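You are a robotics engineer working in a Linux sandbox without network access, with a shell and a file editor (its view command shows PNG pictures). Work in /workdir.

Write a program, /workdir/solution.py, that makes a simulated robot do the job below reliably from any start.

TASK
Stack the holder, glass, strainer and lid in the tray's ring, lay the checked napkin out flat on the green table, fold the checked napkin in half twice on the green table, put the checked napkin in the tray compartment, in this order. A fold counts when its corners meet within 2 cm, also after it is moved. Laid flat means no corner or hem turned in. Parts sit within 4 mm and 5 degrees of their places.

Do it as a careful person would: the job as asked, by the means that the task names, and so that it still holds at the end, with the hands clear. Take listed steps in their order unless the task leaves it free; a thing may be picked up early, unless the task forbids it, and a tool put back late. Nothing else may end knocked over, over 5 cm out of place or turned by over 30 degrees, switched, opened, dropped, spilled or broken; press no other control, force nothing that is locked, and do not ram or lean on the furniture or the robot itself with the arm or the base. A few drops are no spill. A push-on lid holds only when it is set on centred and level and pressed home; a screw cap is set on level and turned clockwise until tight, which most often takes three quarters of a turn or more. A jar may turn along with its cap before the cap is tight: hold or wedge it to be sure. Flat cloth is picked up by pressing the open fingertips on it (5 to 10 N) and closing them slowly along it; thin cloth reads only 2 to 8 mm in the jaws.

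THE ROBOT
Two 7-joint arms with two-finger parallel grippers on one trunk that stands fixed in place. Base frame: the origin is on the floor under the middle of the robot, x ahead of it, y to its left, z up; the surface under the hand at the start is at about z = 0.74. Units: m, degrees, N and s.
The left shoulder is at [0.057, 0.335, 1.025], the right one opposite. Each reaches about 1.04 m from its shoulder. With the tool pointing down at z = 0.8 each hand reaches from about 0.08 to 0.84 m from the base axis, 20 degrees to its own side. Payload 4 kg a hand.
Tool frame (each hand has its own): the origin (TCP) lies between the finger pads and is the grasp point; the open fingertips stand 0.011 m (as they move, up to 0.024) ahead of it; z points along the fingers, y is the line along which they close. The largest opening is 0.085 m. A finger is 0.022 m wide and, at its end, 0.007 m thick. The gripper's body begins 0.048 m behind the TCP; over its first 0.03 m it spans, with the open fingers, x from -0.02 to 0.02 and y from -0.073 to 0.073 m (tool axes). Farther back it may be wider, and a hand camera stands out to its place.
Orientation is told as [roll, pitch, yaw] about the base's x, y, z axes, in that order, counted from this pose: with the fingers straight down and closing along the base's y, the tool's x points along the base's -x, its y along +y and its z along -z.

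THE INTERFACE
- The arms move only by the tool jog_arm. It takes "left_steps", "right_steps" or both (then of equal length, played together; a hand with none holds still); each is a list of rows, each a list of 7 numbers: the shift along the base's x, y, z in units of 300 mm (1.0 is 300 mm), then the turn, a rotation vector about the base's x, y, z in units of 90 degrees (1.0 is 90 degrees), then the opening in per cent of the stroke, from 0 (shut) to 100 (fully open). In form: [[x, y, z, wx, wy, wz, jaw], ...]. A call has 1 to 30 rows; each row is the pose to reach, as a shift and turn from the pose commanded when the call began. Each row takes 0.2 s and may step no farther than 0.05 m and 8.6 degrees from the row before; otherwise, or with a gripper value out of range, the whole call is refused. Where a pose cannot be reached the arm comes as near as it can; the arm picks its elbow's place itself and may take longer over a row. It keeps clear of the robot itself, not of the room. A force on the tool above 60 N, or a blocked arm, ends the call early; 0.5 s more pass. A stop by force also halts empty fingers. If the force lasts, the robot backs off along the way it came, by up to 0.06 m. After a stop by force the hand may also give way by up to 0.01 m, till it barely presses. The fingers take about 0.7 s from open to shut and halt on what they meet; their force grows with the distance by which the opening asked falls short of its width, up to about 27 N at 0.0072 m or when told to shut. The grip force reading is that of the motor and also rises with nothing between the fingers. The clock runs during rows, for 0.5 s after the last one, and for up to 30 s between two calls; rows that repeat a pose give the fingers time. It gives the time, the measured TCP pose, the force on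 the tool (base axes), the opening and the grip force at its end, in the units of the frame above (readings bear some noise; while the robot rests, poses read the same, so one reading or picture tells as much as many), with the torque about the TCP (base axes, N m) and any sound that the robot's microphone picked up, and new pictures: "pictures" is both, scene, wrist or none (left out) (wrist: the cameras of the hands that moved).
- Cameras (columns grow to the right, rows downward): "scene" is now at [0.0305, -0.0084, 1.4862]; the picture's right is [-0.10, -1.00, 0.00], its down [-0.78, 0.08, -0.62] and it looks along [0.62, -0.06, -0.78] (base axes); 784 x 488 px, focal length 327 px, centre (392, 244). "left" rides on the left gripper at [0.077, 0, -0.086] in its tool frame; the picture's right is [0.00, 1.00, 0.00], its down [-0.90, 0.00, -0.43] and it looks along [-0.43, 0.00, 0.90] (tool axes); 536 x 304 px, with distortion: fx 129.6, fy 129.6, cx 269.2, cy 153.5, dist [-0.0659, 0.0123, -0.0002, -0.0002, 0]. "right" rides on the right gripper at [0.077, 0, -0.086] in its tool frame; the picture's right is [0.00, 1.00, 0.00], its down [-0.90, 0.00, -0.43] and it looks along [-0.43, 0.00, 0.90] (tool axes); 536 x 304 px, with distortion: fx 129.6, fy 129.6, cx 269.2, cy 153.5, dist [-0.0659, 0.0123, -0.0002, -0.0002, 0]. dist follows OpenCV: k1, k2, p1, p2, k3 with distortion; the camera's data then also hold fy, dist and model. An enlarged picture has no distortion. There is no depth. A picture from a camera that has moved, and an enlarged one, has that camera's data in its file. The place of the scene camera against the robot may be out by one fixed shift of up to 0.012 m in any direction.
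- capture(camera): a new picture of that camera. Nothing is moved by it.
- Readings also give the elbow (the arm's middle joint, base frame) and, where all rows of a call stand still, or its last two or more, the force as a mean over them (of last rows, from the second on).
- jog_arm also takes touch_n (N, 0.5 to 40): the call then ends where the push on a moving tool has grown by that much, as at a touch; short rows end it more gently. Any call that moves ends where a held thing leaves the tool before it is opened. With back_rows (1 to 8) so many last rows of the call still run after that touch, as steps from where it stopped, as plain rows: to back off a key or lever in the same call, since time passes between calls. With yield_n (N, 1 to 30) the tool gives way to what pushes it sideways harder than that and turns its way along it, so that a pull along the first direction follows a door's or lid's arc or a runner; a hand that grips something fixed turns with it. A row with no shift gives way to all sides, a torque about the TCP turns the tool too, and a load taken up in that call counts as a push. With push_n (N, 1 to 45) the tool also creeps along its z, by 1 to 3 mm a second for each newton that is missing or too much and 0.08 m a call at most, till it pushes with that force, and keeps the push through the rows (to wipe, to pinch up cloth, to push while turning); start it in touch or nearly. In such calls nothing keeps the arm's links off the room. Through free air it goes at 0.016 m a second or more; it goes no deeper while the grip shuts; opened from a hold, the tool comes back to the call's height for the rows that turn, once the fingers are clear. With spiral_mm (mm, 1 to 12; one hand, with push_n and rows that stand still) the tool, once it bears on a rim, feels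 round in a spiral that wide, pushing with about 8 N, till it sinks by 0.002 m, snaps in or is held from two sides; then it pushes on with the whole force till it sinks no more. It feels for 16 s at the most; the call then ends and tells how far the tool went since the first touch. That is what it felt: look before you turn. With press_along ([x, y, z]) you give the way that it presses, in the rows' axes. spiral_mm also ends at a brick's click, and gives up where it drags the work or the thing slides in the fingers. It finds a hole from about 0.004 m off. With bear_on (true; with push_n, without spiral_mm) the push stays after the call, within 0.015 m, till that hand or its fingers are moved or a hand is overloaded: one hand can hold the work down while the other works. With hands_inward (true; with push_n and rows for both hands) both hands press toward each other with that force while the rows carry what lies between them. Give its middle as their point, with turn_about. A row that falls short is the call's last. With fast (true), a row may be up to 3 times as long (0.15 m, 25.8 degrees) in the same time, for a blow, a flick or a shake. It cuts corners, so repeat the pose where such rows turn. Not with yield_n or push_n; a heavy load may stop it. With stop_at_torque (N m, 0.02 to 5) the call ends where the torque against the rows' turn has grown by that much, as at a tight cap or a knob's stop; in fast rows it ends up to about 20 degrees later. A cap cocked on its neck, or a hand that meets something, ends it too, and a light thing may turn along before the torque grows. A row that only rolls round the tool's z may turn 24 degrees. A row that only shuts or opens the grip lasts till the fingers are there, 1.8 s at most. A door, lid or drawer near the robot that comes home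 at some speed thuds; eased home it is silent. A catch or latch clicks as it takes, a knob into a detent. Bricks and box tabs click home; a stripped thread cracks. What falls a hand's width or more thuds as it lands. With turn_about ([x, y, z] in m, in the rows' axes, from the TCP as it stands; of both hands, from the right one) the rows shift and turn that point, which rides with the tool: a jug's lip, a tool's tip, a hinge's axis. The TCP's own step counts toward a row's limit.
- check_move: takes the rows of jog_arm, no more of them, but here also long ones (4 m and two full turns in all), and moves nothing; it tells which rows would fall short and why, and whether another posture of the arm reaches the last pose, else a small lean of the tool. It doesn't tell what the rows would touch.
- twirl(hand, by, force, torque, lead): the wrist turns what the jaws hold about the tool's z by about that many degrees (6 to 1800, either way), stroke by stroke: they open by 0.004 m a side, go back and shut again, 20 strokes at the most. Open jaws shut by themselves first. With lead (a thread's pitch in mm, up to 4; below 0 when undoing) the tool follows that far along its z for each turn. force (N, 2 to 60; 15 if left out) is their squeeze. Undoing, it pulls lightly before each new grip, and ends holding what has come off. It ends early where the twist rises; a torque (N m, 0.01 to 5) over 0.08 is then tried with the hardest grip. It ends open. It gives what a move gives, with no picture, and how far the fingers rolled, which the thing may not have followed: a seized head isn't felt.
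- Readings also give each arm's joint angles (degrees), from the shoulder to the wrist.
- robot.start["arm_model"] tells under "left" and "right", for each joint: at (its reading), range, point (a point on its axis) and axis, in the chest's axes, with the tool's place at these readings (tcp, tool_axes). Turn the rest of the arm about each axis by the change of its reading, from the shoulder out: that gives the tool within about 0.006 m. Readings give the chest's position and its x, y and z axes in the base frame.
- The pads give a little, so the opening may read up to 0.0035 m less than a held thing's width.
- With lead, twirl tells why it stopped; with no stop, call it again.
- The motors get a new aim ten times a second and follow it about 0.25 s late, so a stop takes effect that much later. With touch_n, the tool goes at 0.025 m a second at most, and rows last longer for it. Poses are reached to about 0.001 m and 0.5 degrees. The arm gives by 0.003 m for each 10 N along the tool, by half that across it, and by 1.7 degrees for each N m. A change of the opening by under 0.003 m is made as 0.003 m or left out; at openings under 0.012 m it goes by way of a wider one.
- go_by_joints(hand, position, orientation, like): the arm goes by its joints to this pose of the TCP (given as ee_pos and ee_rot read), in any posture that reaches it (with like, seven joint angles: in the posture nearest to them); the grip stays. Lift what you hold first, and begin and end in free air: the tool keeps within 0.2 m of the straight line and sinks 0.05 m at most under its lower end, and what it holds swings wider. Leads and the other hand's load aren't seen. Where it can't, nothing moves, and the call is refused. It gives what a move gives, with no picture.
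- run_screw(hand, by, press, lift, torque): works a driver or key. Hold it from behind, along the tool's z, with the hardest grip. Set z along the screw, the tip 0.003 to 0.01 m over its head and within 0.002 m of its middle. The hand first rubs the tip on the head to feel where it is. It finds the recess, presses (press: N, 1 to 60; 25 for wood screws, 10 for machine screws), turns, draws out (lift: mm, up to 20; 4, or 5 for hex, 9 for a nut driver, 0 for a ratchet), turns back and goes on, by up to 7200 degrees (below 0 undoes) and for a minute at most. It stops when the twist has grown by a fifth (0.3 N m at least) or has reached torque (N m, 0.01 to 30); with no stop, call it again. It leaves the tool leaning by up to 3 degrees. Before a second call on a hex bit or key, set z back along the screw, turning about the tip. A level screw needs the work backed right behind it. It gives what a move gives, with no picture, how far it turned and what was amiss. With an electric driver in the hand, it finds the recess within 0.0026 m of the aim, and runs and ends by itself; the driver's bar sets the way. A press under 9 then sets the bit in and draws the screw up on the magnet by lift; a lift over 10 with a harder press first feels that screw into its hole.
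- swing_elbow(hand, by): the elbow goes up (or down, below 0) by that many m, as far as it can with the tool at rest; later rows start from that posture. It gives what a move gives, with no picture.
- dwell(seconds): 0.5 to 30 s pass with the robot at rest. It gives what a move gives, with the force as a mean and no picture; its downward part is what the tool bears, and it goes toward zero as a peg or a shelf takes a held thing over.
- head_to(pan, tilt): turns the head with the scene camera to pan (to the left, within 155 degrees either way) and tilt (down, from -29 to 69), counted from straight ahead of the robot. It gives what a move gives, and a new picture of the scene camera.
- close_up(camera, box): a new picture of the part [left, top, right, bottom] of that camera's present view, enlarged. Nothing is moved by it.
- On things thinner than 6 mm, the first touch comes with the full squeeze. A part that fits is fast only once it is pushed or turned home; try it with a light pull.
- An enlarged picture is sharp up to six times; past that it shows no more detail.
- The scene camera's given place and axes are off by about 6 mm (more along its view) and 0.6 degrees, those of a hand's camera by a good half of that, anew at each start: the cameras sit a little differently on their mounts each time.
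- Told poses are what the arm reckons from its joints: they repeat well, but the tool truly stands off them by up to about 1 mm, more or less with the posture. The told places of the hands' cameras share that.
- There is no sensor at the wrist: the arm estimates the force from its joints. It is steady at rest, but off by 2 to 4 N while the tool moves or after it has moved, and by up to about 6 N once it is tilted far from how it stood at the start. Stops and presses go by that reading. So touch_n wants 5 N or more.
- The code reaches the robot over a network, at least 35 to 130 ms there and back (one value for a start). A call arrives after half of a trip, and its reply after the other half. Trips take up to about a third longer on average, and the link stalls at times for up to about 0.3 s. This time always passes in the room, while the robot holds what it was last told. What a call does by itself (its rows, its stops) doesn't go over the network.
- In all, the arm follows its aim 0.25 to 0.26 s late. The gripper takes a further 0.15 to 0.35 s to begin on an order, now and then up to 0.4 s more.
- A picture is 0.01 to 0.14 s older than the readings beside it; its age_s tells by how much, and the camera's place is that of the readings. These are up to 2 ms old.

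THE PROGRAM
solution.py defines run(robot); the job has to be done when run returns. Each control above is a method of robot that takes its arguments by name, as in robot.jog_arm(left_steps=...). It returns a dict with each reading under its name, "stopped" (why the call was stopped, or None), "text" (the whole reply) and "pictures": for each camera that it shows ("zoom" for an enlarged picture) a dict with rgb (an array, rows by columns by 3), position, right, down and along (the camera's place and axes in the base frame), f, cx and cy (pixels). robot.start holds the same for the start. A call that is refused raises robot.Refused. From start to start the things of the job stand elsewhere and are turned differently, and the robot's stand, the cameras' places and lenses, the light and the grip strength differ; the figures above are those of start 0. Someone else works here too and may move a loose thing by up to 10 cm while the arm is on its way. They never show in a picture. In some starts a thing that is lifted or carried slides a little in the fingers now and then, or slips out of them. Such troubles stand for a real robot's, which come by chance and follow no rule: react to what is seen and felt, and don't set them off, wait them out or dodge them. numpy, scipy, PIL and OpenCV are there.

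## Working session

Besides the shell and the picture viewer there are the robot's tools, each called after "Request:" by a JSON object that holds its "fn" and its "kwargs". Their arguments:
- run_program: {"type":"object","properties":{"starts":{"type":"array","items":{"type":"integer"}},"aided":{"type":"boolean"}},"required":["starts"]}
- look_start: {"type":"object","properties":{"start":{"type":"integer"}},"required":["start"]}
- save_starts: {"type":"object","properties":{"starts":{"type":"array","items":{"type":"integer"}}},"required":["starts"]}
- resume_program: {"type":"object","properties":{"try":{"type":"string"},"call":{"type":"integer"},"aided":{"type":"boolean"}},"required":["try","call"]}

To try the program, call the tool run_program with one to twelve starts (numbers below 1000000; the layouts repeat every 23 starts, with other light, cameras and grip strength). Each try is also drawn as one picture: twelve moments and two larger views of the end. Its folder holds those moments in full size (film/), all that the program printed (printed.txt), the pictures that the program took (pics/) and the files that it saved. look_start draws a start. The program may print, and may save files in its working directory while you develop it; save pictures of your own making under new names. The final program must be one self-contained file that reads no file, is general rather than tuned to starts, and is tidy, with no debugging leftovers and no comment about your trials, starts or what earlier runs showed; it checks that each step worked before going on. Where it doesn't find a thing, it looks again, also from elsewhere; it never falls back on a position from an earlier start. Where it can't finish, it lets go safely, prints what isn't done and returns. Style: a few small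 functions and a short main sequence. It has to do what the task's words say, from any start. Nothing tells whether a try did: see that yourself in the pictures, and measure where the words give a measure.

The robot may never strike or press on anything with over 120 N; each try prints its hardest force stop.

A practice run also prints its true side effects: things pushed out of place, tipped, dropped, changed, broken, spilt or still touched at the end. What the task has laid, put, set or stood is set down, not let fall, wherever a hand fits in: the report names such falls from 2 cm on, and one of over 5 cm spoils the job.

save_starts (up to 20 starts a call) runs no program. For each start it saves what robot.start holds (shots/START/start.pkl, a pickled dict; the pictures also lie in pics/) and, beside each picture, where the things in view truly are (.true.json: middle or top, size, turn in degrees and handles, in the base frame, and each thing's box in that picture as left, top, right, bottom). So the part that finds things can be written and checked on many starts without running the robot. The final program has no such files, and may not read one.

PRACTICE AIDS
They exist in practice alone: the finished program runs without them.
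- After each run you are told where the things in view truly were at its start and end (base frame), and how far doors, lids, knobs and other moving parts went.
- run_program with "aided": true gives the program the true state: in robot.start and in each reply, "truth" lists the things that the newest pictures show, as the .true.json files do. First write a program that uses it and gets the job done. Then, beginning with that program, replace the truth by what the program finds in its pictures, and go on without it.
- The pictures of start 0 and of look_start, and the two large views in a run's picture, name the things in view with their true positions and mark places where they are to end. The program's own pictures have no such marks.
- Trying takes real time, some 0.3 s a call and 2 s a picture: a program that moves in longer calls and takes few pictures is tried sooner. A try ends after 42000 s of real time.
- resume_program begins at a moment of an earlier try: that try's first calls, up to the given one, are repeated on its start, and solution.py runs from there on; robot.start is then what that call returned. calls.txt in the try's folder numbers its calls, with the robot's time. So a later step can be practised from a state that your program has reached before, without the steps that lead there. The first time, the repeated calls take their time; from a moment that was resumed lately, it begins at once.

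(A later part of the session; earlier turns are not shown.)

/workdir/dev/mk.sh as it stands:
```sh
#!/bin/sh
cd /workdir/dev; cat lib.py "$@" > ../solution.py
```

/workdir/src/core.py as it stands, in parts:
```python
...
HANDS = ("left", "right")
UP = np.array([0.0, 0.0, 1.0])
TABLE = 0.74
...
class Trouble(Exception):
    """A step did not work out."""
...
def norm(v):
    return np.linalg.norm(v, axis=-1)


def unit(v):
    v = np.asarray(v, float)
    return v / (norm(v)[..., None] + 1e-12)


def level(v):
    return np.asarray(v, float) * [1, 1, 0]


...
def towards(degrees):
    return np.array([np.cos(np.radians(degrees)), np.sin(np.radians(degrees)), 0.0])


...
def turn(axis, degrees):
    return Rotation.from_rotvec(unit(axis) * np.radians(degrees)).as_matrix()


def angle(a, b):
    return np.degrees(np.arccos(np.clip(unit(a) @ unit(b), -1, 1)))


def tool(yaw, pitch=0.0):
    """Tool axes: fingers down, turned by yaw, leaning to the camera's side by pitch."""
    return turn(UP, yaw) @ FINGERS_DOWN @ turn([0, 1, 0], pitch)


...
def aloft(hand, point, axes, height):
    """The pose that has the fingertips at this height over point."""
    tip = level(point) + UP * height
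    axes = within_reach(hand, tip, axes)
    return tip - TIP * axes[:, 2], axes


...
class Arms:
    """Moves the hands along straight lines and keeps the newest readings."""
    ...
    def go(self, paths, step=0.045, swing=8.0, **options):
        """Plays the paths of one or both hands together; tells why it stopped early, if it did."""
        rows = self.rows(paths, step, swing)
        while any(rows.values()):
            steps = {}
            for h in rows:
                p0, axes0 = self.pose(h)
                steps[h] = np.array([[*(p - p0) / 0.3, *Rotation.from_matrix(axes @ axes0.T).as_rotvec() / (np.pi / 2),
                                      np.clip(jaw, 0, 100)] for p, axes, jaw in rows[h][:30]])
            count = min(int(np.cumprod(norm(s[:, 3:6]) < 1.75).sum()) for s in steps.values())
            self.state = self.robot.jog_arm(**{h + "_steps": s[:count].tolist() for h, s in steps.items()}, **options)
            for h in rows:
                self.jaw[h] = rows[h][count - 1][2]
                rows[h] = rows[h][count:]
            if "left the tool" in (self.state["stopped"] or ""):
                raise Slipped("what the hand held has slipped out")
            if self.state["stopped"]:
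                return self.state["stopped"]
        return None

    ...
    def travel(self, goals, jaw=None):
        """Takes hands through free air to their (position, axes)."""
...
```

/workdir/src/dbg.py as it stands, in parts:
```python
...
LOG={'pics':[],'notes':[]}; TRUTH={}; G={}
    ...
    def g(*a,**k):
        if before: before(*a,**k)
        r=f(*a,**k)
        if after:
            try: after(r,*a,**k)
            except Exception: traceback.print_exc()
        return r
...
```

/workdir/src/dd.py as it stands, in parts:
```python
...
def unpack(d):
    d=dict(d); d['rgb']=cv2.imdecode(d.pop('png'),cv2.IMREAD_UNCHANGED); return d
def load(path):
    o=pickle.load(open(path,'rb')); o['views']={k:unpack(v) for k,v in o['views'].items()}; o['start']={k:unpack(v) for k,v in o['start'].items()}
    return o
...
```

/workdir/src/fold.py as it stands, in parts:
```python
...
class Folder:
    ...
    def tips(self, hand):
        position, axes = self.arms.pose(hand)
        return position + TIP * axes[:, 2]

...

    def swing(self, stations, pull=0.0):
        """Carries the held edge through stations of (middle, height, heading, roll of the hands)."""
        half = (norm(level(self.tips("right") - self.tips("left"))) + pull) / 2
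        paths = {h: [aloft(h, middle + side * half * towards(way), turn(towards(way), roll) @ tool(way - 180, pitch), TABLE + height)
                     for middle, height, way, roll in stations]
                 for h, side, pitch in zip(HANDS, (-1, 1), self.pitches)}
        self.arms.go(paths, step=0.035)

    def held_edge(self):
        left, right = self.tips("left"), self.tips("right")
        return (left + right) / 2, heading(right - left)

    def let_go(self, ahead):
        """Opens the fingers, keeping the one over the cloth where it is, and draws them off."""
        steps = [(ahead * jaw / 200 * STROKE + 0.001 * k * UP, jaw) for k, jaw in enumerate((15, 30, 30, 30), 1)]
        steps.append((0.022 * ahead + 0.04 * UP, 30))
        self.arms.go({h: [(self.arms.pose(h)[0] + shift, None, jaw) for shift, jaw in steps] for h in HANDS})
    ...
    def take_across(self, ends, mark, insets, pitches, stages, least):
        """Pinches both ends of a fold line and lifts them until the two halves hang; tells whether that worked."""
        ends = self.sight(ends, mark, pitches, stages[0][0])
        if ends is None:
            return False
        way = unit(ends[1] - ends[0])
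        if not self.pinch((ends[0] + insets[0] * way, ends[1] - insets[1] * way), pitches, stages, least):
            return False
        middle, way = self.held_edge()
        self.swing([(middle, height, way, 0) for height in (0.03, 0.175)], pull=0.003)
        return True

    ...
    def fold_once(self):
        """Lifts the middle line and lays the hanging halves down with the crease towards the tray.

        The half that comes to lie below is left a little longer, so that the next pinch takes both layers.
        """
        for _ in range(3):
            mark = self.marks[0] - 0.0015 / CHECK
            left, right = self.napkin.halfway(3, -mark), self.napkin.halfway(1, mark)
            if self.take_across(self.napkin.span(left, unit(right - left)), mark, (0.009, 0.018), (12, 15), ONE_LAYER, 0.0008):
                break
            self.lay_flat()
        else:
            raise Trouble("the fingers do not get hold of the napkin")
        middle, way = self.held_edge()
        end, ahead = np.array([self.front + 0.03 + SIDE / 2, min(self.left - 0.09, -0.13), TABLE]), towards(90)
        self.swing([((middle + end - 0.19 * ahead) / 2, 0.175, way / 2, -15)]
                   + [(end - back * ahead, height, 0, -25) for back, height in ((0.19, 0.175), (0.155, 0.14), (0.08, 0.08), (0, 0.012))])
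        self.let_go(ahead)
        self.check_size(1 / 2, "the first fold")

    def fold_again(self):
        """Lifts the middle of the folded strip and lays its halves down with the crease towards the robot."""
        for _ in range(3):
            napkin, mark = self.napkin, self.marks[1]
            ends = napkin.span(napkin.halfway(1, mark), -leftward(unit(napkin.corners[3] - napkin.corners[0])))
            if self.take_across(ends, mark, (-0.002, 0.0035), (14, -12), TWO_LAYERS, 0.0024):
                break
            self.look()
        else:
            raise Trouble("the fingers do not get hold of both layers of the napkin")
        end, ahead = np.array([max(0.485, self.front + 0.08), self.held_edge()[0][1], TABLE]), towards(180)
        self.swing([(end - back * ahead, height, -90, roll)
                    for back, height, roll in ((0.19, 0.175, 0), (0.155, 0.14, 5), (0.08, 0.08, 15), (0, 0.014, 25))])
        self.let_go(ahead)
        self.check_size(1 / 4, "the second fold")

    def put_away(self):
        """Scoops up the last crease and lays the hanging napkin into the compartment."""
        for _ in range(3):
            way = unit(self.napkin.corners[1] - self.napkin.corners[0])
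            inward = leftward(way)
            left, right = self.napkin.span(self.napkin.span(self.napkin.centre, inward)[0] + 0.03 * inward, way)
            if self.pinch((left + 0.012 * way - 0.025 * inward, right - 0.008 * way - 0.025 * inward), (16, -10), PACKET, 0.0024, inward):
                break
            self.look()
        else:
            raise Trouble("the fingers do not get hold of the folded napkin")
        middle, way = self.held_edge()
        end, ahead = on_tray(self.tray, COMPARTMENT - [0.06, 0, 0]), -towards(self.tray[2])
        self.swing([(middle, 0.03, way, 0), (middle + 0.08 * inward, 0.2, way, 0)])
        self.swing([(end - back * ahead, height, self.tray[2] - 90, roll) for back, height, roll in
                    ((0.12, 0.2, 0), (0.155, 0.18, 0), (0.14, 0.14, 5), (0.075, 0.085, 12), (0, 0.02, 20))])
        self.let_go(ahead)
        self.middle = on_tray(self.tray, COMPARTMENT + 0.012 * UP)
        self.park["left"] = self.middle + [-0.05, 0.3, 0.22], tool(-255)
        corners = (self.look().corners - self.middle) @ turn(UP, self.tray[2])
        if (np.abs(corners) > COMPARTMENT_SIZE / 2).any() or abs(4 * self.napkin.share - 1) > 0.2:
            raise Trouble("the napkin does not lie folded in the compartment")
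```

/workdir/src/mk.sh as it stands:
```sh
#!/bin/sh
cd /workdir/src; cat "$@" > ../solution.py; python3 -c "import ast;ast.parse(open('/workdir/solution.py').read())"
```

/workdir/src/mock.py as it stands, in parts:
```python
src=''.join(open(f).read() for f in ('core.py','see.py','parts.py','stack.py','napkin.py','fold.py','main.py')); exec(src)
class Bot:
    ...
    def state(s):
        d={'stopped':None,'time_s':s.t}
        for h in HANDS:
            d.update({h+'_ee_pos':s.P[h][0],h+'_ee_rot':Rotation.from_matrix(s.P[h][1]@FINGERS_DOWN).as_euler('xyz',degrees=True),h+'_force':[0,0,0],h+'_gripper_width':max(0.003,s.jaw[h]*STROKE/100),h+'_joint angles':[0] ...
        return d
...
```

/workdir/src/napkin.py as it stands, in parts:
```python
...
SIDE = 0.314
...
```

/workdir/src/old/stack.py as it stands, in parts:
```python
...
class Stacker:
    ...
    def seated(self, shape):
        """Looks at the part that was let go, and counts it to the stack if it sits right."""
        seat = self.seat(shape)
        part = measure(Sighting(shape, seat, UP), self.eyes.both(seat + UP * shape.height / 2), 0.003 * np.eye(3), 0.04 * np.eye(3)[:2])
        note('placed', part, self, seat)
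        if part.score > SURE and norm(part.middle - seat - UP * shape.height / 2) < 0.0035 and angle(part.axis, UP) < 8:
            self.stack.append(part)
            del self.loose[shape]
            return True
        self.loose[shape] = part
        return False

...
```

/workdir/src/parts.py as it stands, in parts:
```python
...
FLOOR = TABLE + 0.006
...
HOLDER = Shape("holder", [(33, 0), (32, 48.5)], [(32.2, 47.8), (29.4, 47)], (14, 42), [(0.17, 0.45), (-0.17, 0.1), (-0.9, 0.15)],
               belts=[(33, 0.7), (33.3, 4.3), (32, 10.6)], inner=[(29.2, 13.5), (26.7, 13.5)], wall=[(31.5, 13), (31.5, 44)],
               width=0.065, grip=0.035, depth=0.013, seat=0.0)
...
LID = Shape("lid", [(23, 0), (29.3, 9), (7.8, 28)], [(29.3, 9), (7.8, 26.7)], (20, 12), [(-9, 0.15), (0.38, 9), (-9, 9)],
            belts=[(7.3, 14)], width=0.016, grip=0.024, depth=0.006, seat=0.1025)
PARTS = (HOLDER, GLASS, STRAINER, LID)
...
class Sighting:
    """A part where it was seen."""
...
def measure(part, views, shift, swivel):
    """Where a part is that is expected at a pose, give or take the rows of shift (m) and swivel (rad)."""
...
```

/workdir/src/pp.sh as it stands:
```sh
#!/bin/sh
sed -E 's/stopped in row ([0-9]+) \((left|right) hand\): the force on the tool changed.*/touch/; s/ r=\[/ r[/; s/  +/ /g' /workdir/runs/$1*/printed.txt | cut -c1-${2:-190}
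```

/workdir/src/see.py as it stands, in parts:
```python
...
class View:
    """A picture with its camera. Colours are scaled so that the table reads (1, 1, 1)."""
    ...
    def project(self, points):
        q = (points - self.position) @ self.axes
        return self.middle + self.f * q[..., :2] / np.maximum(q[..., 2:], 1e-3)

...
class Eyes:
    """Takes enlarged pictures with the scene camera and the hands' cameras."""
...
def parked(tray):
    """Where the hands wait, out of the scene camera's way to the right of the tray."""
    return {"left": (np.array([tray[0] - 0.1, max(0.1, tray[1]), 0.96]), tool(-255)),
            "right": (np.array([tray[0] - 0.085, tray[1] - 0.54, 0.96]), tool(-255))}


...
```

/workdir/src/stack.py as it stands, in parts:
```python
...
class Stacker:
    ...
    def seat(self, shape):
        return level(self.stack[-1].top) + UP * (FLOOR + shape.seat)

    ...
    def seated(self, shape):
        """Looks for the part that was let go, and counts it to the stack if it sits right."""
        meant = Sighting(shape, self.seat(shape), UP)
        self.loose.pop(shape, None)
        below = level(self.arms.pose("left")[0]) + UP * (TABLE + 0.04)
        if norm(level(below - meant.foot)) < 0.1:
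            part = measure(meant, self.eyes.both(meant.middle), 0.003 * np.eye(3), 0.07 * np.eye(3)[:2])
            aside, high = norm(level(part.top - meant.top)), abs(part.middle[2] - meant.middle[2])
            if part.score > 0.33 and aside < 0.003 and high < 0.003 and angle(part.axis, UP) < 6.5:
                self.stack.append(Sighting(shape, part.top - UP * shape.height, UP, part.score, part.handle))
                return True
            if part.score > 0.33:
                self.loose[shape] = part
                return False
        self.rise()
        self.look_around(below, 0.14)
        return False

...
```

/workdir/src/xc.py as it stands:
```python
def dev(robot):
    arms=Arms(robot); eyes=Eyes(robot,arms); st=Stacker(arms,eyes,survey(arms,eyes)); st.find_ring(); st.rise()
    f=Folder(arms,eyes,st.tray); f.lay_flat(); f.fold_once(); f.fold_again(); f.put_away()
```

Request:
{"fn": "run_program", "kwargs": {"starts": [71], "aided": true}}

```text
start 71: the program ran to its end; ended at 184 s after 147 calls; force stops 0; side effects: none; picture: runs/033_start71/film.png
truly, at the start (base frame, m): glass holder middle [0.749, 0.306, 0.781], turned 66.0 degrees; tea glass middle [0.658, 0.25, 0.795], turned -90.0 degrees; tea strainer middle [0.575, 0.25, 0.783], turned -90.0 degrees; strainer lid middle [0.496, 0.31, 0.763], turned -103.0 degrees; checked napkin middle [0.634, -0.294, 0.752], its own corners [[0.567, -0.177, 0.741], [0.437, -0.3, 0.741], [0.71, -0.409, 0.741], [0.832, -0.28, 0.741]], 56% lying open; green table top [0.765, -0.04, 0.74], turned -90.0 degrees; tray compartment top [0.578, 0.045, 0.746], turned -90.0 degrees; narrow board middle [0.63, 0.25, 0.746], turned -90.0 degrees; tea tray middle [0.63, 0.045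, 0.75], turned -90.0 degrees
truly, at the end (base frame, m): glass holder middle [0.73, 0.055, 0.775], turned 133.0 degrees; tea glass middle [0.737, 0.045, 0.801], turned -91.0 degrees; tea strainer middle [0.737, 0.045, 0.824], turned -90.0 degrees; strainer lid middle [0.736, 0.044, 0.863], turned -119.0 degrees; checked napkin middle [0.609, -0.317, 0.748], its own corners [[0.454, -0.309, 0.741], [0.745, -0.39, 0.743], [0.749, -0.398, 0.741], [0.461, -0.276, 0.741]], 32% lying open; green table top [0.765, -0.04, 0.74], turned -90.0 degrees; tray compartment top [0.577, 0.045, 0.746], turned -90.0 degrees; tea tray middle [0.63, 0.045, 0.75], turned -90.0 degrees; narrow board middle [0.63, 0.25, 0.746], turned -90.0 degrees
truly, parts that move: shoe brush drawer slides from 0 (shut) to 192 (open) mm: 0 at the start, 0 to 0 on the way, 0 at the end
0.567, -0.177, 0.741], [0.437, -0.3, 0.741], [0.71, -0.409, 0.741], [0.832, -0.28, 0.741]] sides [179. 294. 178. 284.] diag [273. 396.] top 0.779 open 0.56
      seen  share 0.556 err [[5, 11], [1, -1], [6, -18], [-1, 2]] checks [6.38, 10.52, 6.09, 10.26] sharp [7.5, 10.2, 4.0, 8.9]
135.5 look true [[0.445, -0.104, 0.741], [0.434, -0.415, 0.747], [0.72, -0.427, 0.741], [0.757, -0.118, 0.741]] sides [311. 286. 311. 312.] diag [424. 439.] top 0.763 open 0.92
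      seen  share 0.915 err [[1, -1], [3, -2], [2, 0], [1, -1]] checks [10.69, 9.43, 10.81, 10.59] sharp [9.0, 9.4, 10.1, 9.8]
147.9 look true [[0.446, -0.104, 0.741], [0.436, -0.415, 0.748], [0.701, -0.412, 0.741], [0.738, -0.127, 0.741]] sides [311. 265. 287. 293.] diag [400. 417.] top 0.773 open 0.83
      seen  share 0.844 err [[0, -1], [4, -3], [2, -1], [1, -1]] checks [10.79, 9.37, 9.94, 10.57] sharp [9.0, 9.1, 9.9, 10.1]
161.2 look true [[0.464, -0.118, 0.741], [0.459, -0.425, 0.746], [0.776, -0.424, 0.741], [0.776, -0.111, 0.741]] sides [307. 317. 313. 312.] diag [437. 446.] top 0.75 open 0.96
      seen  share 0.967 err [[0, -1], [3, -1], [2, -1], [1, 0]] checks [10.59, 10.65, 10.79, 10.6] sharp [8.9, 9.2, 10.1, 9.8]
161.2 == lay_flat done; real 898
164.9 sight -0.21924402594536418 shift [[0.9, 1.1], [-0.7, -0.2]] ends [[0.6186, -0.1156], [0.6152, -0.4264]]
171.3 pinch True [(0.0019, 23.6, 7.0), (0.0024, 7.7, 8.5)] drift [0.3, 1.2]
171.3 pinched true [[0.484, -0.109, 0.741], [0.477, -0.426, 0.746], [0.76, -0.428, 0.741], [0.756, -0.109, 0.741]] sides [317. 283. 319. 272.] diag [422. 422.] top 0.76 open 0.89
      along [[-135.0, -138.0, 145.0, 137.0], [-136.0, -139.0, 144.0, 136.0]]
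173.7 hang true [[0.625, -0.112, 0.769], [0.604, -0.422, 0.763], [0.604, -0.423, 0.765], [0.626, -0.111, 0.769]] sides [311.   2. 313.   1.] diag [312. 312.] top 0.922 open 0.1
177.3   ! left hand out of reach, approached as far as the arm can: row 10 (row 10: the arm would meet the other arm; short by 0.014 m and 4.0 degrees)
182.6 look true [[0.454, -0.309, 0.741], [0.745, -0.39, 0.743], [0.749, -0.398, 0.741], [0.461, -0.276, 0.741]] sides [302.   9. 313.  34.] diag [308. 306.] top 0.772 open 0.32
      seen [[0.51, -0.207], [0.455, -0.31], [0.738, -0.429], [0.762, -0.356]] share 0.309 err  checks [3.49, 10.11, 2.53, 9.57] sharp [7.5, 8.5, 7.0, 3.0]
Stopped: the first fold has not come out even. Not done: the first fold, the second fold, putting the napkin away, the last check of the stack.
real 1083.214019060135
```

```bash
cd /workdir/src; ./pp.sh 033_start71 170 | head -60; grep -n "" /workdir/runs/033_start71/calls.txt | sed -n 120,147p | cut -d: -f2
```

```text
8.4 tray [0.6306 0.0455 0.1928] {'scene': [-1.4, 6.0, -0.0, -2.8, -0.2, 3.3], 'left': [0.2, 0.5, -1.7, 1.5, -0.2, 3.6], 'right': [1.3, -0.5, -1.8, 1.1, -0.4, 4.6]} [0.63,
13.7 measure ring mid [0.7399 0.0453 0.749 ] tilt 0.0 sc 0.70 off [-0.6 -0.6 -0. ] | true ([0.63, 0.045, 0.75], 0, -90.0)
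18.5 spot lid mid [0.4956 0.3101 0.7617] tilt 28.3 sc 0.41 | true ([0.496, 0.31, 0.763], 29, -103.0)
18.5 spot strainer mid [0.575 0.2506 0.7814] tilt 0.1 sc 0.45 | true ([0.575, 0.25, 0.783], 0, -90.0)
18.5 spot glass mid [0.658 0.2507 0.7944] tilt 0.2 sc 0.46 | true ([0.658, 0.25, 0.795], 0, -90.0)
18.5 spot holder mid [0.7445 0.2951 0.7751] tilt 0.6 sc 0.40 h -180 | true ([0.749, 0.306, 0.781], 0, 66.0)
23.5 spot holder mid [0.7441 0.2945 0.7756] tilt 0.6 sc 0.45 h 177 | true ([0.749, 0.306, 0.781], 0, 66.0)
25.8 spot holder mid [0.7443 0.2944 0.7755] tilt 1.2 sc 0.46 h -180 | true ([0.749, 0.306, 0.781], 0, 66.0)
32.1 picked left p=[0.744, 0.2954, 0.7901] r[-1.2, 15.2, 89.9] F=[0.0, 1.5, 1.5] w=0.0648 g=23.6
37.1 measure holder mid [0.7409 0.0449 0.7954] tilt 1.5 sc 0.42 h 135 off [ 1.3 -1. 1.2] | true ([0.731, 0.055, 0.799], 1, 132.0)
41.9 lowered left p=[0.7378, 0.0456, 0.7842] r[-0.1, 15.0, 157.1] F=[-1.2, 2.3, 1.4] w=0.0648 g=23.9
44.1 measure holder mid [0.7392 0.0449 0.7706] tilt 5.4 sc 0.54 h 132 off [ 1. -1.9 0.5] | true ([0.73, 0.055, 0.775], 0, 133.0)
44.1 seated holder True real 247
48.3 spot glass mid [0.6586 0.2501 0.7939] tilt 1.0 sc 0.61 | true ([0.658, 0.25, 0.795], 0, -90.0)
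50.8 spot glass mid [0.6586 0.25 0.7941] tilt 1.0 sc 0.57 | true ([0.658, 0.25, 0.795], 0, -90.0)
56.8 picked left p=[0.6566, 0.2505, 0.835] r[0.5, 16.0, 157.2] F=[-0.6, 2.1, 0.8] w=0.0617 g=24.1
60.4 measure glass mid [0.7372 0.046 0.8564] tilt 0.5 sc 0.47 off [-0.5 -0.7 1.1] | true ([0.736, 0.046, 0.856], 1, -90.0)
66.9 lowered left p=[0.7361, 0.0457, 0.8412] r[0.2, 15.2, 157.1] F=[-0.5, 2.5, 1.5] w=0.0617 g=23.4
69.2 measure glass mid [0.7381 0.0447 0.8008] tilt 0.8 sc 0.55 off [ 1. -2.2 -0.2] | true ([0.737, 0.045, 0.801], 0, -91.0)
69.2 seated glass True real 388
72.3 spot strainer mid [0.5751 0.2503 0.7817] tilt 0.3 sc 0.48 | true ([0.575, 0.25, 0.783], 0, -90.0)
74.5 spot strainer mid [0.5748 0.2503 0.7816] tilt 0.2 sc 0.42 | true ([0.575, 0.25, 0.783], 0, -90.0)
80.8 picked left p=[0.5723, 0.2515, 0.8089] r[0.1, 15.1, 157.1] F=[0.4, 0.9, 1.2] w=0.0643 g=24.0
85.3 measure strainer mid [0.7385 0.0447 0.8974] tilt 0.6 sc 0.40 off [ 1.1 -0.7 5.1] | true ([0.738, 0.045, 0.897], 0, -90.0)
93.6 lowered left p=[0.7351, 0.0464, 0.8502] r[0.1, 15.1, 157.1] F=[-0.6, 1.3, 0.7] w=0.0643 g=23.6
95.8 measure strainer mid [0.7371 0.0461 0.8239] tilt 0.6 sc 0.43 off [-0.2 1. -0.1] | true ([0.737, 0.046, 0.824], 0, -90.0)
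95.8 seated strainer True real 516
99.4 spot lid mid [0.4956 0.3096 0.7618] tilt 28.2 sc 0.56 | true ([0.496, 0.31, 0.763], 28, -103.0)
101.7 spot lid mid [0.4956 0.3094 0.7611] tilt 26.8 sc 0.51 | true ([0.496, 0.31, 0.763], 28, -103.0)
107.1 picked left p=[0.4902, 0.3217, 0.7857] r[27.5, 17.5, -178.2] F=[-0.9, 0.6, 1.0] w=0.0156 g=23.3
111.9 measure lid mid [0.738 0.046 0.8891] tilt 0.6 sc 0.40 off [ 1. -0.1 2.2] | true ([0.738, 0.046, 0.891], 1, -118.0)
117.3 lowered left p=[0.732, 0.0469, 0.888] r[-0.3, 15.5, 156.7] F=[-0.2, 2.2, 2.2] w=0.0156 g=23.5
119.8 measure lid mid [0.7364 0.0446 0.8615] tilt 0.3 sc 0.61 off [-0.4 -1.5 -1. ] | true ([0.736, 0.044, 0.863], 0, -119.0)
119.8 seated lid True real 626
front 0.42400000000000027 left -0.07360617928158644
122.9 look true [[0.567, -0.177, 0.741], [0.437, -0.3, 0.741], [0.71, -0.409, 0.741], [0.832, -0.28, 0.741]] sides [179. 294. 178. 284.] diag [273. 396.] top 0.779 open 0
 seen share 0.556 err [[5, 11], [1, -1], [6, -18], [-1, 2]] checks [6.38, 10.52, 6.09, 10.26] sharp [7.5, 10.2, 4.0, 8.9]
135.5 look true [[0.445, -0.104, 0.741], [0.434, -0.415, 0.747], [0.72, -0.427, 0.741], [0.757, -0.118, 0.741]] sides [311. 286. 311. 312.] diag [424. 439.] top 0.763 ope
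 seen share 0.915 err [[1, -1], [3, -2], [2, 0], [1, -1]] checks [10.69, 9.43, 10.81, 10.59] sharp [9.0, 9.4, 10.1, 9.8]
147.9 look true [[0.446, -0.104, 0.741], [0.436, -0.415, 0.748], [0.701, -0.412, 0.741], [0.738, -0.127, 0.741]] sides [311. 265. 287. 293.] diag [400. 417.] top 0.773 op
 seen share 0.844 err [[0, -1], [4, -3], [2, -1], [1, -1]] checks [10.79, 9.37, 9.94, 10.57] sharp [9.0, 9.1, 9.9, 10.1]
161.2 look true [[0.464, -0.118, 0.741], [0.459, -0.425, 0.746], [0.776, -0.424, 0.741], [0.776, -0.111, 0.741]] sides [307. 317. 313. 312.] diag [437. 446.] top 0.75 ope
 seen share 0.967 err [[0, -1], [3, -1], [2, -1], [1, 0]] checks [10.59, 10.65, 10.79, 10.6] sharp [8.9, 9.2, 10.1, 9.8]
161.2 == lay_flat done; real 898
164.9 sight -0.21924402594536418 shift [[0.9, 1.1], [-0.7, -0.2]] ends [[0.6186, -0.1156], [0.6152, -0.4264]]
171.3 pinch True [(0.0019, 23.6, 7.0), (0.0024, 7.7, 8.5)] drift [0.3, 1.2]
171.3 pinched true [[0.484, -0.109, 0.741], [0.477, -0.426, 0.746], [0.76, -0.428, 0.741], [0.756, -0.109, 0.741]] sides [317. 283. 319. 272.] diag [422. 422.] top 0.76 o
 along [[-135.0, -138.0, 145.0, 137.0], [-136.0, -139.0, 144.0, 136.0]]
173.7 hang true [[0.625, -0.112, 0.769], [0.604, -0.422, 0.763], [0.604, -0.423, 0.765], [0.626, -0.111, 0.769]] sides [311. 2. 313. 1.] diag [312. 312.] top 0.922 open 0
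177.3 ! left hand out of reach, approached as far as the arm can: row 10 (row 10: the arm would meet the other arm; short by 0.014 m and 4.0 degrees)
182.6 look true [[0.454, -0.309, 0.741], [0.745, -0.39, 0.743], [0.749, -0.398, 0.741], [0.461, -0.276, 0.741]] sides [302. 9. 313. 34.] diag [308. 306.] top 0.772 open 0
 seen [[0.51, -0.207], [0.455, -0.31], [0.738, -0.429], [0.762, -0.356]] share 0.309 err checks [3.49, 10.11, 2.53, 9.57] sharp [7.5, 8.5, 7.0, 3.0]
Stopped: the first fold has not come out even. Not done: the first fold, the second fold, putting the napkin away, the last check of the stack.
real 1083.214019060135
120 152.0 s jog_arm
121 152.1 s close_up
122 153.2 s jog_arm
123 154.4 s jog_arm
124 156.0 s jog_arm
125 158.2 s jog_arm
126 161.2 s jog_arm
127 161.3 s close_up
128 163.7 s jog_arm
129 164.9 s jog_arm
130 165.0 s close_up
131 165.2 s close_up
132 165.3 s close_up
133 167.0 s jog_arm
134 167.1 s close_up
135 168.2 s jog_arm
136 169.8 s jog_arm
137 171.3 s jog_arm
138 171.4 s close_up
139 171.5 s close_up
140 171.7 s close_up
141 173.7 s jog_arm
142 173.8 s close_up
143 177.3 s jog_arm
144 179.7 s jog_arm
145 182.6 s jog_arm
146 182.7 s close_up
147 184.3 s jog_arm
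```

View /workdir/runs/033_start71/film.png

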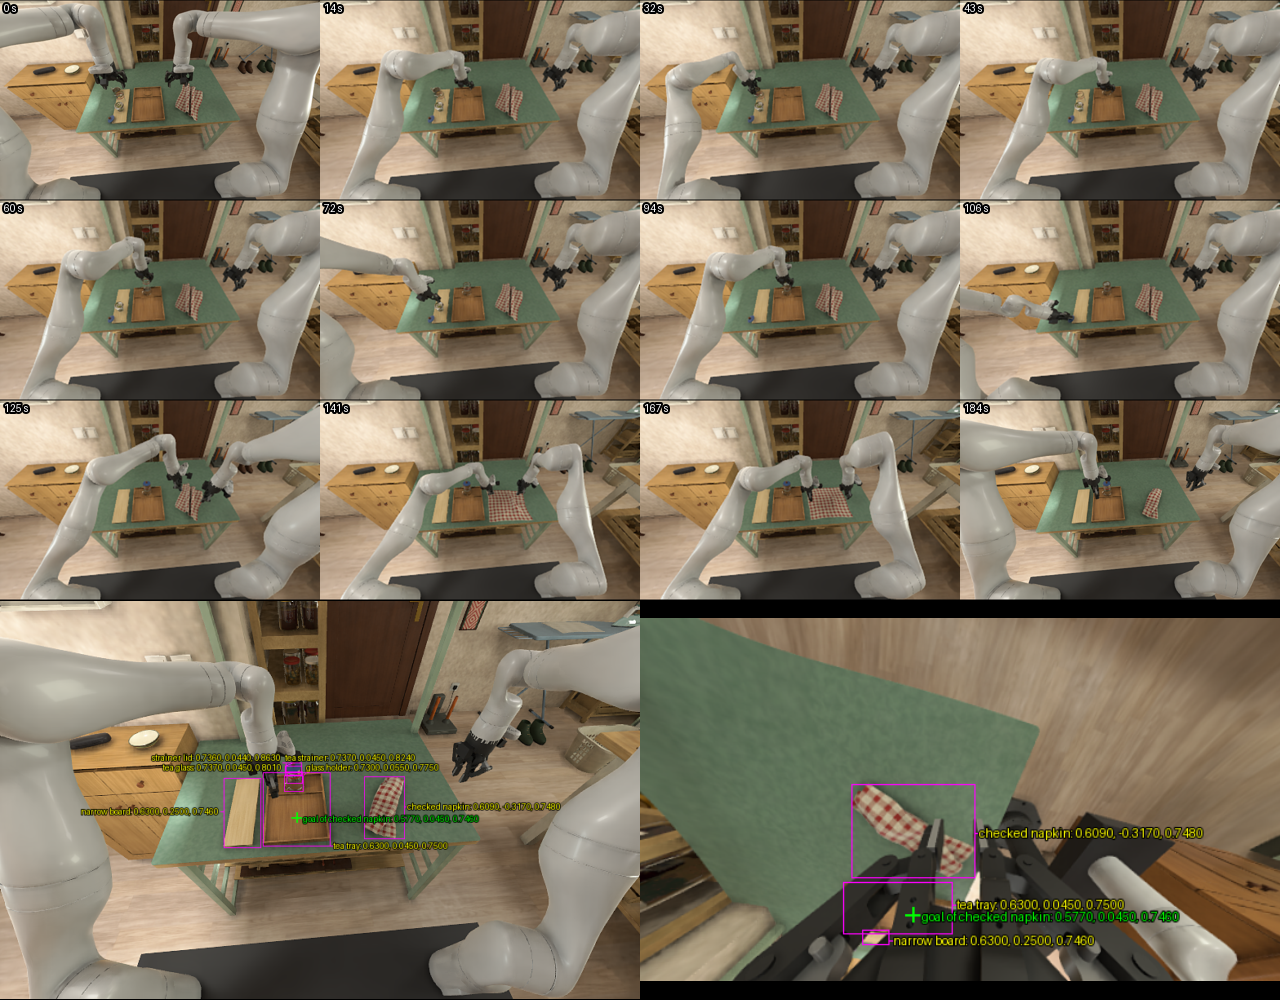

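```bash
cd /workdir/src
cat > x6.py <<'EOF'
def dev(robot):
    arms=Arms(robot); eyes=Eyes(robot,arms)
    for xe,ty in ((0.425,0.045),(0.375,-0.005),(0.325,-0.005),(0.325,0.195),(0.425,0.195)):
        tray=np.array([xe+0.205,ty,0]); L=ty-0.118; arms.travel(parked(tray)); pit=(12,15)
        m=np.array([xe+0.19,L-0.2,TABLE]); half=0.146
        def pose(h,middle,height,way,roll):
            k=HANDS.index(h); return aloft(h,middle+(2*k-1)*half*towards(way),turn(towards(way),roll[k])@tool(way-180,pit[k]),TABLE+height)
        arms.travel({h:pose(h,m,0.175,-90,(0,0)) for h in HANDS})
        print(xe,ty,[arms.state[h+'_elbow'] for h in HANDS])
        for name,R in (('35/10',[(-20,-5),(-35,-10),(-35,-12),(-30,-20),(-25,-25)]),('40/10',[(-25,-5),(-40,-10),(-38,-12),(-32,-20),(-25,-25)]),('40/0',[(-25,0),(-40,0),(-38,-5),(-32,-15),(-25,-25)])):
            out=[]
            for extra in (0,0.03,0.06,0.09):
                end=np.array([xe+0.03+SIDE/2,min(L-0.09,-0.13)-extra,TABLE]); a=towards(90)
                S=[((m+end-0.19*a)/2,0.175,-45)]+[(end-b*a,hh,0) for b,hh in ((0.19,0.175),(0.155,0.14),(0.08,0.08),(0,0.012))]
                rows=arms.rows({h:[pose(h,*s,r) for s,r in zip(S,R)] for h in HANDS},0.04,8.0); st={}
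                for h in HANDS:
                    p0,a0=arms.pose(h); st[h+'_steps']=[[*(p-p0)/0.3,*Rotation.from_matrix(ax@a0.T).as_rotvec()/(np.pi/2),100] for p,ax,j in rows[h][:30]]
                t=robot.check_move(**{k:np.array(v).tolist() for k,v in st.items()})['text']; LOG['notes'].append(t)
                out.append(t[:110].replace('\n',' '))
            print('  ',name,len(rows['left']),out)
EOF
./mk.sh $(cat ALL) dbg.py x6.py
```

```text
(no output)
```

Request:
{"fn": "run_program", "kwargs": {"starts": [71], "aided": true}}

```text
start 71: the program ran to its end; ended at 35 s after 71 calls; force stops 0; side effects: none; picture: runs/034_start71/film.png
truly, at the start (base frame, m): glass holder middle [0.749, 0.306, 0.781], turned 66.0 degrees; tea glass middle [0.658, 0.25, 0.795], turned -90.0 degrees; tea strainer middle [0.575, 0.25, 0.783], turned -90.0 degrees; strainer lid middle [0.496, 0.31, 0.763], turned -103.0 degrees; checked napkin middle [0.634, -0.294, 0.752], its own corners [[0.567, -0.177, 0.741], [0.437, -0.3, 0.741], [0.71, -0.409, 0.741], [0.832, -0.28, 0.741]], 56% lying open; green table top [0.765, -0.04, 0.74], turned -90.0 degrees; tray compartment top [0.578, 0.045, 0.746], turned -90.0 degrees; narrow board middle [0.63, 0.25, 0.746], turned -90.0 degrees; tea tray middle [0.63, 0.045, 0.75], turned -90.0 degrees
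truly, at the end (base frame, m): glass holder middle [0.749, 0.306, 0.781], turned 66.0 degrees; tea glass middle [0.658, 0.25, 0.795], turned -90.0 degrees; tea strainer middle [0.575, 0.25, 0.783], turned -90.0 degrees; strainer lid middle [0.496, 0.31, 0.763], turned -103.0 degrees; checked napkin middle [0.634, -0.294, 0.752], its own corners [[0.567, -0.177, 0.741], [0.437, -0.3, 0.741], [0.71, -0.409, 0.741], [0.832, -0.28, 0.741]], 56% lying open; green table top [0.765, -0.04, 0.74], turned -90.0 degrees; tray compartment top [0.578, 0.045, 0.746], turned -90.0 degrees; tea tray middle [0.63, 0.045, 0.75], turned -90.0 degrees; narrow board middle [0.63, 0.25, 0.746], turned -90.0 degrees
0.425 0.045 [[0.3762, 0.1699, 1.2521], [0.328, -0.2541, 1.3399]]
   35/10 21 ['every row is in reach', 'every row is in reach', 'every row is in reach', 'every row is in reach']
   40/10 21 ['every row is in reach', 'every row is in reach', 'every row is in reach', 'every row is in reach']
   40/0 21 ['every row is in reach', 'every row is in reach', 'every row is in reach', 'every row is in reach']
0.375 -0.005 [[0.3569, 0.1329, 1.2491], [0.2992, -0.272, 1.3659]]
   35/10 22 ['every row is in reach', 'every row is in reach', 'every row is in reach', 'every row is in reach']
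   40/10 21 ['every row is in reach', 'every row is in reach', 'every row is in reach', 'every row is in reach']
   40/0 21 ['every row is in reach', 'every row is in reach', 'every row is in reach', 'every row is in reach']
0.325 -0.005 [[0.3339, 0.1472, 1.286], [0.2609, -0.2788, 1.3912]]
   35/10 21 ['every row is in reach', 'every row is in reach', 'every row is in reach', 'every row is in reach']
   40/10 21 ['every row is in reach', 'every row is in reach', 'every row is in reach', 'every row is in reach']
   40/0 21 ['every row is in reach', 'every row is in reach', 'every row is in reach', 'every row is in reach']
0.325 0.195 [[0.3009, 0.2858, 1.3669], [0.237, -0.2033, 1.385]]
   35/10 22 ['every row is in reach', 'every row is in reach', 'every row is in reach', 'every row is in reach']
   40/10 22 ['every row is in reach', 'every row is in reach', 'every row is in reach', 'every row is in reach']
   40/0 22 ['every row is in reach', 'every row is in reach', 'every row is in reach', 'every row is in reach']
0.425 0.195 [[0.3669, 0.2699, 1.3071], [0.3149, -0.1921, 1.33]]
   35/10 22 ['every row is in reach', 'every row is in reach', 'every row is in reach', 'every row is in reach']
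   40/10 22 ['every row is in reach', 'every row is in reach', 'every row is in reach', 'every row is in reach']
   40/0 22 ['every row is in reach', 'every row is in reach', 'every row is in reach', 'every row is in reach']
real 103.07039403915405
```

```bash
cd /workdir/src; python3 - <<'EOF'
def sub(f,old,new):
    s=open(f).read(); assert old in s,(f,old); open(f,'w').write(s.replace(old,new))
sub('core.py','''            if self.state["stopped"]:
                return self.state["stopped"]
''','''            if self.state["stopped"] or "out of reach" in self.state["text"]:
                return self.state["stopped"] or "out of reach"
''')
s=open('fold.py').read()
old=s[s.index("    def swing(self"):s.index("    def held_edge")]
sub('fold.py',old,'''    def swing(self, stations, pull=0.0):
        """Carries the held edge through stations of (middle, height, heading, left roll, right roll)."""
        half = (norm(level(self.tips("right") - self.tips("left"))) + pull) / 2
        while stations:
            paths = {h: [] for h in HANDS}
            for middle, height, way, *rolls in stations:
                for h, side, pitch, roll in zip(HANDS, (-1, 1), self.pitches, rolls):
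                    axes = turn(towards(way), roll) @ tool(way - 180, pitch)
                    paths[h].append(aloft(h, middle + side * half * towards(way), axes, TABLE + height))
            if not self.arms.go(paths, step=0.035):
                return
            here = self.held_edge()[0]
            stations = stations[np.argmin([norm(level(middle) + UP * (TABLE + height) - here) for middle, height, *_ in stations]) + 1:]
        raise Trouble("the hands cannot carry the napkin all the way")

''')
sub('fold.py',"[(middle, height, way, 0) for height in (0.03, 0.175)]","[(middle, height, way, 0, 0) for height in (0.03, 0.175)]")
sub('fold.py','''        self.swing([((middle + end - 0.19 * ahead) / 2, 0.175, way / 2, -15)]
                   + [(end - back * ahead, height, 0, -25) for back, height in ((0.19, 0.175), (0.155, 0.14), (0.08, 0.08), (0, 0.012))])
''','''        self.swing([((middle + end - 0.19 * ahead) / 2, 0.175, way / 2, -20, -5),
                    (end - 0.19 * ahead, 0.175, 0, -35, -10), (end - 0.155 * ahead, 0.14, 0, -35, -12),
                    (end - 0.08 * ahead, 0.08, 0, -30, -20), (end, 0.012, 0, -25, -25)])
''')
sub('fold.py',"(end - back * ahead, height, -90, roll)","(end - back * ahead, height, -90, roll, roll)")
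sub('fold.py',"[(middle, 0.03, way, 0), (middle + 0.08 * inward, 0.2, way, 0)]","[(middle, 0.03, way, 0, 0), (middle + 0.08 * inward, 0.2, way, 0, 0)]")
sub('fold.py',"self.tray[2] - 90, roll) for","self.tray[2] - 90, roll, roll) for")
sub('stack.py',"return level(self.stack[-1].top) + UP * (FLOOR + shape.seat)","return level(self.stack[0].foot + self.stack[-1].foot) / 2 + UP * (FLOOR + shape.seat)")
sub('stack.py',"0.003 * np.eye(3), 0.07 * np.eye(3)[:2])\n            aside, high = norm(level(part.top - meant.top)), abs","0.003 * np.eye(3), 0.04 * np.eye(3)[:2])\n            aside, high = norm(level(part.middle - meant.middle)), abs")
sub('stack.py',"Sighting(shape, part.top - UP * shape.height, UP,","Sighting(shape, part.middle - UP * shape.height / 2, UP,")
sub('mock.py',"d={'stopped':None,","d={'stopped':None,'text':'',")
EOF
cat > lg.py <<'EOF'
exec(''.join(open(f).read() for f in open('ALL').read().split()))
import sys,time,glob; from dd import *
np.set_printoptions(precision=4,suppress=True,linewidth=150)
def loadlog(f):
    if not f.endswith('.pkl'): f=glob.glob(f'/workdir/runs/{f}*/log.pkl')[0]
    o=pickle.load(open(f,'rb')); g=lambda c:o['green']['left'] if o['green'].get(c) is None else o['green'][c]
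    o['views']=[View(unpack(p),g(p['cam']),o['fix'].get(p['cam'],np.zeros(6))) for p in o['pics']]; return o
SH={s.name:s for s in PARTS}
def rgb(v): return (v.image*[100,120,100]).clip(0,255).astype(np.uint8).copy()
def draw(v,sh,foot,ax,n=400,half=0.06):
    c=foot+ax*sh.height/2; u=v.project(c); s=half*v.f/norm(c-v.position); k=n/(2*s)
    M=np.array([[k,0,n/2-k*u[0]],[0,k,n/2-k*u[1]]]); im=(cv2.warpAffine(v.image,M,(n,n),flags=cv2.INTER_CUBIC)*[100,120,100]).clip(0,255).astype(np.uint8).copy()
    d=v.position-foot; e=unit(d-(d@ax)*ax); P=sh.marks@np.array([e,np.cross(ax,e),ax,foot])
    for u,kd in zip(v.project(P)*k+M[:,2],sh.kind): cv2.circle(im,tuple(map(int,u.round())),1,[(255,0,255),(0,255,255),(255,255,0),(0,0,255)][int(kd)],-1)
    return im
EOF
python3 - <<'EOF'
exec(open('lg.py').read())
o=loadlog('033_start71')
for n in o['notes']:
    if n['tag']=='measure' and n['name']=='holder' and n['ref'][2]<0.75:
        V=o['views'][n['n']-2:n['n']]
        for s in (0.07,0.04,0.03):
            p=measure(Sighting(HOLDER,n['ref'],UP),V,0.003*np.eye(3),s*np.eye(3)[:2]); print(s,p.middle,angle(p.axis,UP),p.score)
lid=Sighting(LID,np.array([0.7364,0.0446,0.8475]),UP)
for k in range(len(o['pics'])):
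    if o['pics'][k]['cam']=='scene' and o['pics'][k]['t']>119:
        p=measure(lid,[o['views'][k]],np.diag([0.003,0.003,0.001]),0.05*np.eye(3)[:2]); print(o['pics'][k]['t'],p.top-lid.top,p.score)
EOF
python3 - < mock.py | awk 'NR%5==3 || NR%5==1'
```

```text
0.07 [0.7392 0.0449 0.7706] 5.369199300580927 0.5351325
0.04 [0.7387 0.0453 0.7707] 1.255740506816916 0.51796764
0.03 [0.7387 0.0453 0.7707] 1.1221777822628034 0.5175415
119.8 [-0.0003 -0.0001  0.0002] 0.6381124
122.9 [0.0004 0.0012 0.    ] 0.2777651
122.9 [ 0.0001  0.0001 -0.0001] 0.39958283
127.0 [0.0005 0.0005 0.    ] 0.34045997
135.5 [ 0.0003  0.     -0.    ] 0.4494669
139.1 [0.0004 0.0003 0.0001] 0.5458357
147.9 [ 0.0002 -0.0001 -0.0001] 0.43587276
152.0 [0.0006 0.0007 0.0001] 0.5519853
161.2 [ 0.0003 -0.0002 -0.    ] 0.45445016
167.0 [0.0005 0.0003 0.0001] 0.54751694
171.3 [0.0006 0.0004 0.    ] 0.53800553
173.7 [0.0007 0.0002 0.0001] 0.5288712
182.6 [ 0.0004 -0.0002 -0.    ] 0.45051113
0.325 -0.005 86
     stack 41 lo 461 hi 678 tw 78 hands 95 tray 31
0.325 0.045 85
     stack 41 lo 419 hi 646 tw 84 hands 95 tray 31
0.325 0.095 84
     stack 58 lo 393 hi 657 tw 90 hands 94 tray 44
0.325 0.195 85
     stack 58 lo 393 hi 657 tw 102 hands 94 tray 45
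0.375 -0.005 86
     stack 41 lo 489 hi 701 tw 79 hands 95 tray 31
0.375 0.045 85
     stack 41 lo 450 hi 683 tw 84 hands 95 tray 31
0.375 0.095 83
     stack 58 lo 426 hi 697 tw 90 hands 94 tray 44
0.375 0.195 85
     stack 58 lo 426 hi 697 tw 101 hands 94 tray 45
0.425 0.045 85
     stack 41 lo 484 hi 702 tw 85 hands 92 tray 31
0.425 0.095 83
     stack 58 lo 461 hi 716 tw 90 hands 85 tray 44
0.425 0.195 85
     stack 58 lo 461 hi 716 tw 100 hands 85 tray 45
```

```bash
cd /workdir/src; ./mk.sh $(cat ALL) dbg.py xc.py
```

```text
(no output)
```

Request:
{"fn": "run_program", "kwargs": {"starts": [70], "aided": true}}

```text
start 70: the program ran to its end; ended at 137 s after 108 calls; force stops 0; side effects: tea napkin is still touched; picture: runs/035_start70/film.png
truly, at the start (base frame, m): glass holder middle [0.712, 0.372, 0.774], turned 6.0 degrees; tea glass middle [0.578, 0.415, 0.795], turned -13.0 degrees; tea strainer middle [0.47, 0.384, 0.783], turned -90.0 degrees; strainer lid middle [0.389, 0.403, 0.766], turned 74.0 degrees; checked napkin middle [0.562, -0.107, 0.751], its own corners [[0.485, 0.031, 0.741], [0.366, -0.135, 0.741], [0.649, -0.214, 0.741], [0.757, -0.072, 0.741]], 57% lying open; green table top [0.665, 0.11, 0.74], turned -90.0 degrees; tray compartment top [0.478, 0.195, 0.746], turned -90.0 degrees; narrow board middle [0.525, 0.384, 0.746], turned -90.0 degrees; tea tray middle [0.53, 0.195, 0.75], turned -90.0 degrees
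truly, at the end (base frame, m): glass holder middle [0.712, 0.372, 0.774], turned 6.0 degrees; tea glass middle [0.578, 0.415, 0.795], turned -13.0 degrees; tea strainer middle [0.47, 0.384, 0.783], turned -90.0 degrees; strainer lid middle [0.389, 0.403, 0.766], turned 74.0 degrees; checked napkin middle [0.501, -0.202, 0.744], its own corners [[0.389, -0.311, 0.741], [0.627, -0.273, 0.741], [0.64, -0.264, 0.741], [0.355, -0.281, 0.741]], 47% lying open; green table top [0.665, 0.11, 0.74], turned -90.0 degrees; tray compartment top [0.478, 0.195, 0.746], turned -90.0 degrees; tea tray middle [0.53, 0.195, 0.75], turned -90.0 degrees
, [0.355, -0.277, 0.742], [0.672, -0.277, 0.741], [0.677, 0.036, 0.741]] sides [309. 317. 313. 313.] diag [436. 449.] top 0.744 open 0.97
      seen  share 0.980 err [[0, -2], [3, -1], [1, -3], [-1, 1]] checks [10.59, 10.61, 10.78, 10.57] sharp [8.4, 9.2, 9.7, 8.9]
80.9 == lay_flat done; real 304
84.4 sight -0.25902009463949827 shift [[1.2, 0.8], [-2.6, 0.7]] ends [[0.5201, 0.0311], [0.508, -0.2825]]
90.1 pinch True [(0.0019, 20.2, 8.6), (0.0019, 29.9, 8.1)] drift [1.4, 2.5]
90.1 pinched true [[0.384, 0.039, 0.741], [0.371, -0.279, 0.741], [0.654, -0.284, 0.741], [0.66, 0.032, 0.741]] sides [318. 283. 316. 276.] diag [421. 425.] top 0.758 open 0.89
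      along [[-138.0, -138.0, 145.0, 138.0], [-139.0, -140.0, 143.0, 137.0]]
93.0 hang true [[0.527, 0.032, 0.77], [0.505, -0.276, 0.77], [0.51, -0.27, 0.764], [0.527, 0.031, 0.766]] sides [309.  10. 301.   4.] diag [303. 308.] top 0.921 open 0.09
106.8 look true [[0.344, -0.264, 0.742], [0.661, -0.265, 0.742], [0.658, -0.261, 0.741], [0.343, -0.265, 0.741]] sides [317.   5. 315.   2.] diag [314. 318.] top 0.755 open 0.51
      seen [[0.353, -0.114], [0.345, -0.266], [0.663, -0.265], [0.669, -0.114]] share 0.492 err  checks [5.23, 10.71, 5.21, 10.77] sharp [7.4, 9.0, 9.4, 11.1]
106.8 == fold_once done; real 497
111.8 sight -0.20748524858658512 shift [[1.0, 1.8], [-3.1, -0.2]] ends [[0.5048, -0.111], [0.5011, -0.2702]]
      stagger [4.  5.8]
120.5 pinch False [(0.0251, 0.0, 0.4), (0.0258, 0.0, 1.0)] drift [-0.8, -0.6]
120.5 pinched true [[0.352, -0.263, 0.741], [0.642, -0.272, 0.742], [0.64, -0.267, 0.741], [0.349, -0.26, 0.741]] sides [290.   5. 291.   4.] diag [288. 293.] top 0.76 open 0.47
      along [[-148.0, 142.0, 140.0, -151.0], [-149.0, 142.0, 139.0, -152.0]]
126.0 look true [[0.352, -0.263, 0.741], [0.642, -0.272, 0.742], [0.64, -0.267, 0.741], [0.349, -0.26, 0.741]] sides [290.   5. 291.   4.] diag [288. 293.] top 0.76 open 0.47
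      seen [[0.365, -0.112], [0.355, -0.264], [0.645, -0.273], [0.659, -0.117]] share 0.460 err  checks [5.19, 9.6, 5.3, 9.69] sharp [7.2, 6.6, 9.4, 10.8]
131.1 sight -0.20748524858658512 shift [[4.3, 2.6], [-3.1, 3.1]] ends [[0.5267, -0.1105], [0.5166, -0.2657]]
      stagger [1.4 4.7]
137.0   STOP stopped in row 2 (left hand): the held thing left the tool; the commanded pose is now the measured one
137.0   ! stopped in row 2 (left hand): the held thing left the tool; the commanded pose is now the measured one
TROUBLE what the hand held has slipped out
real 689.7012119293213
```

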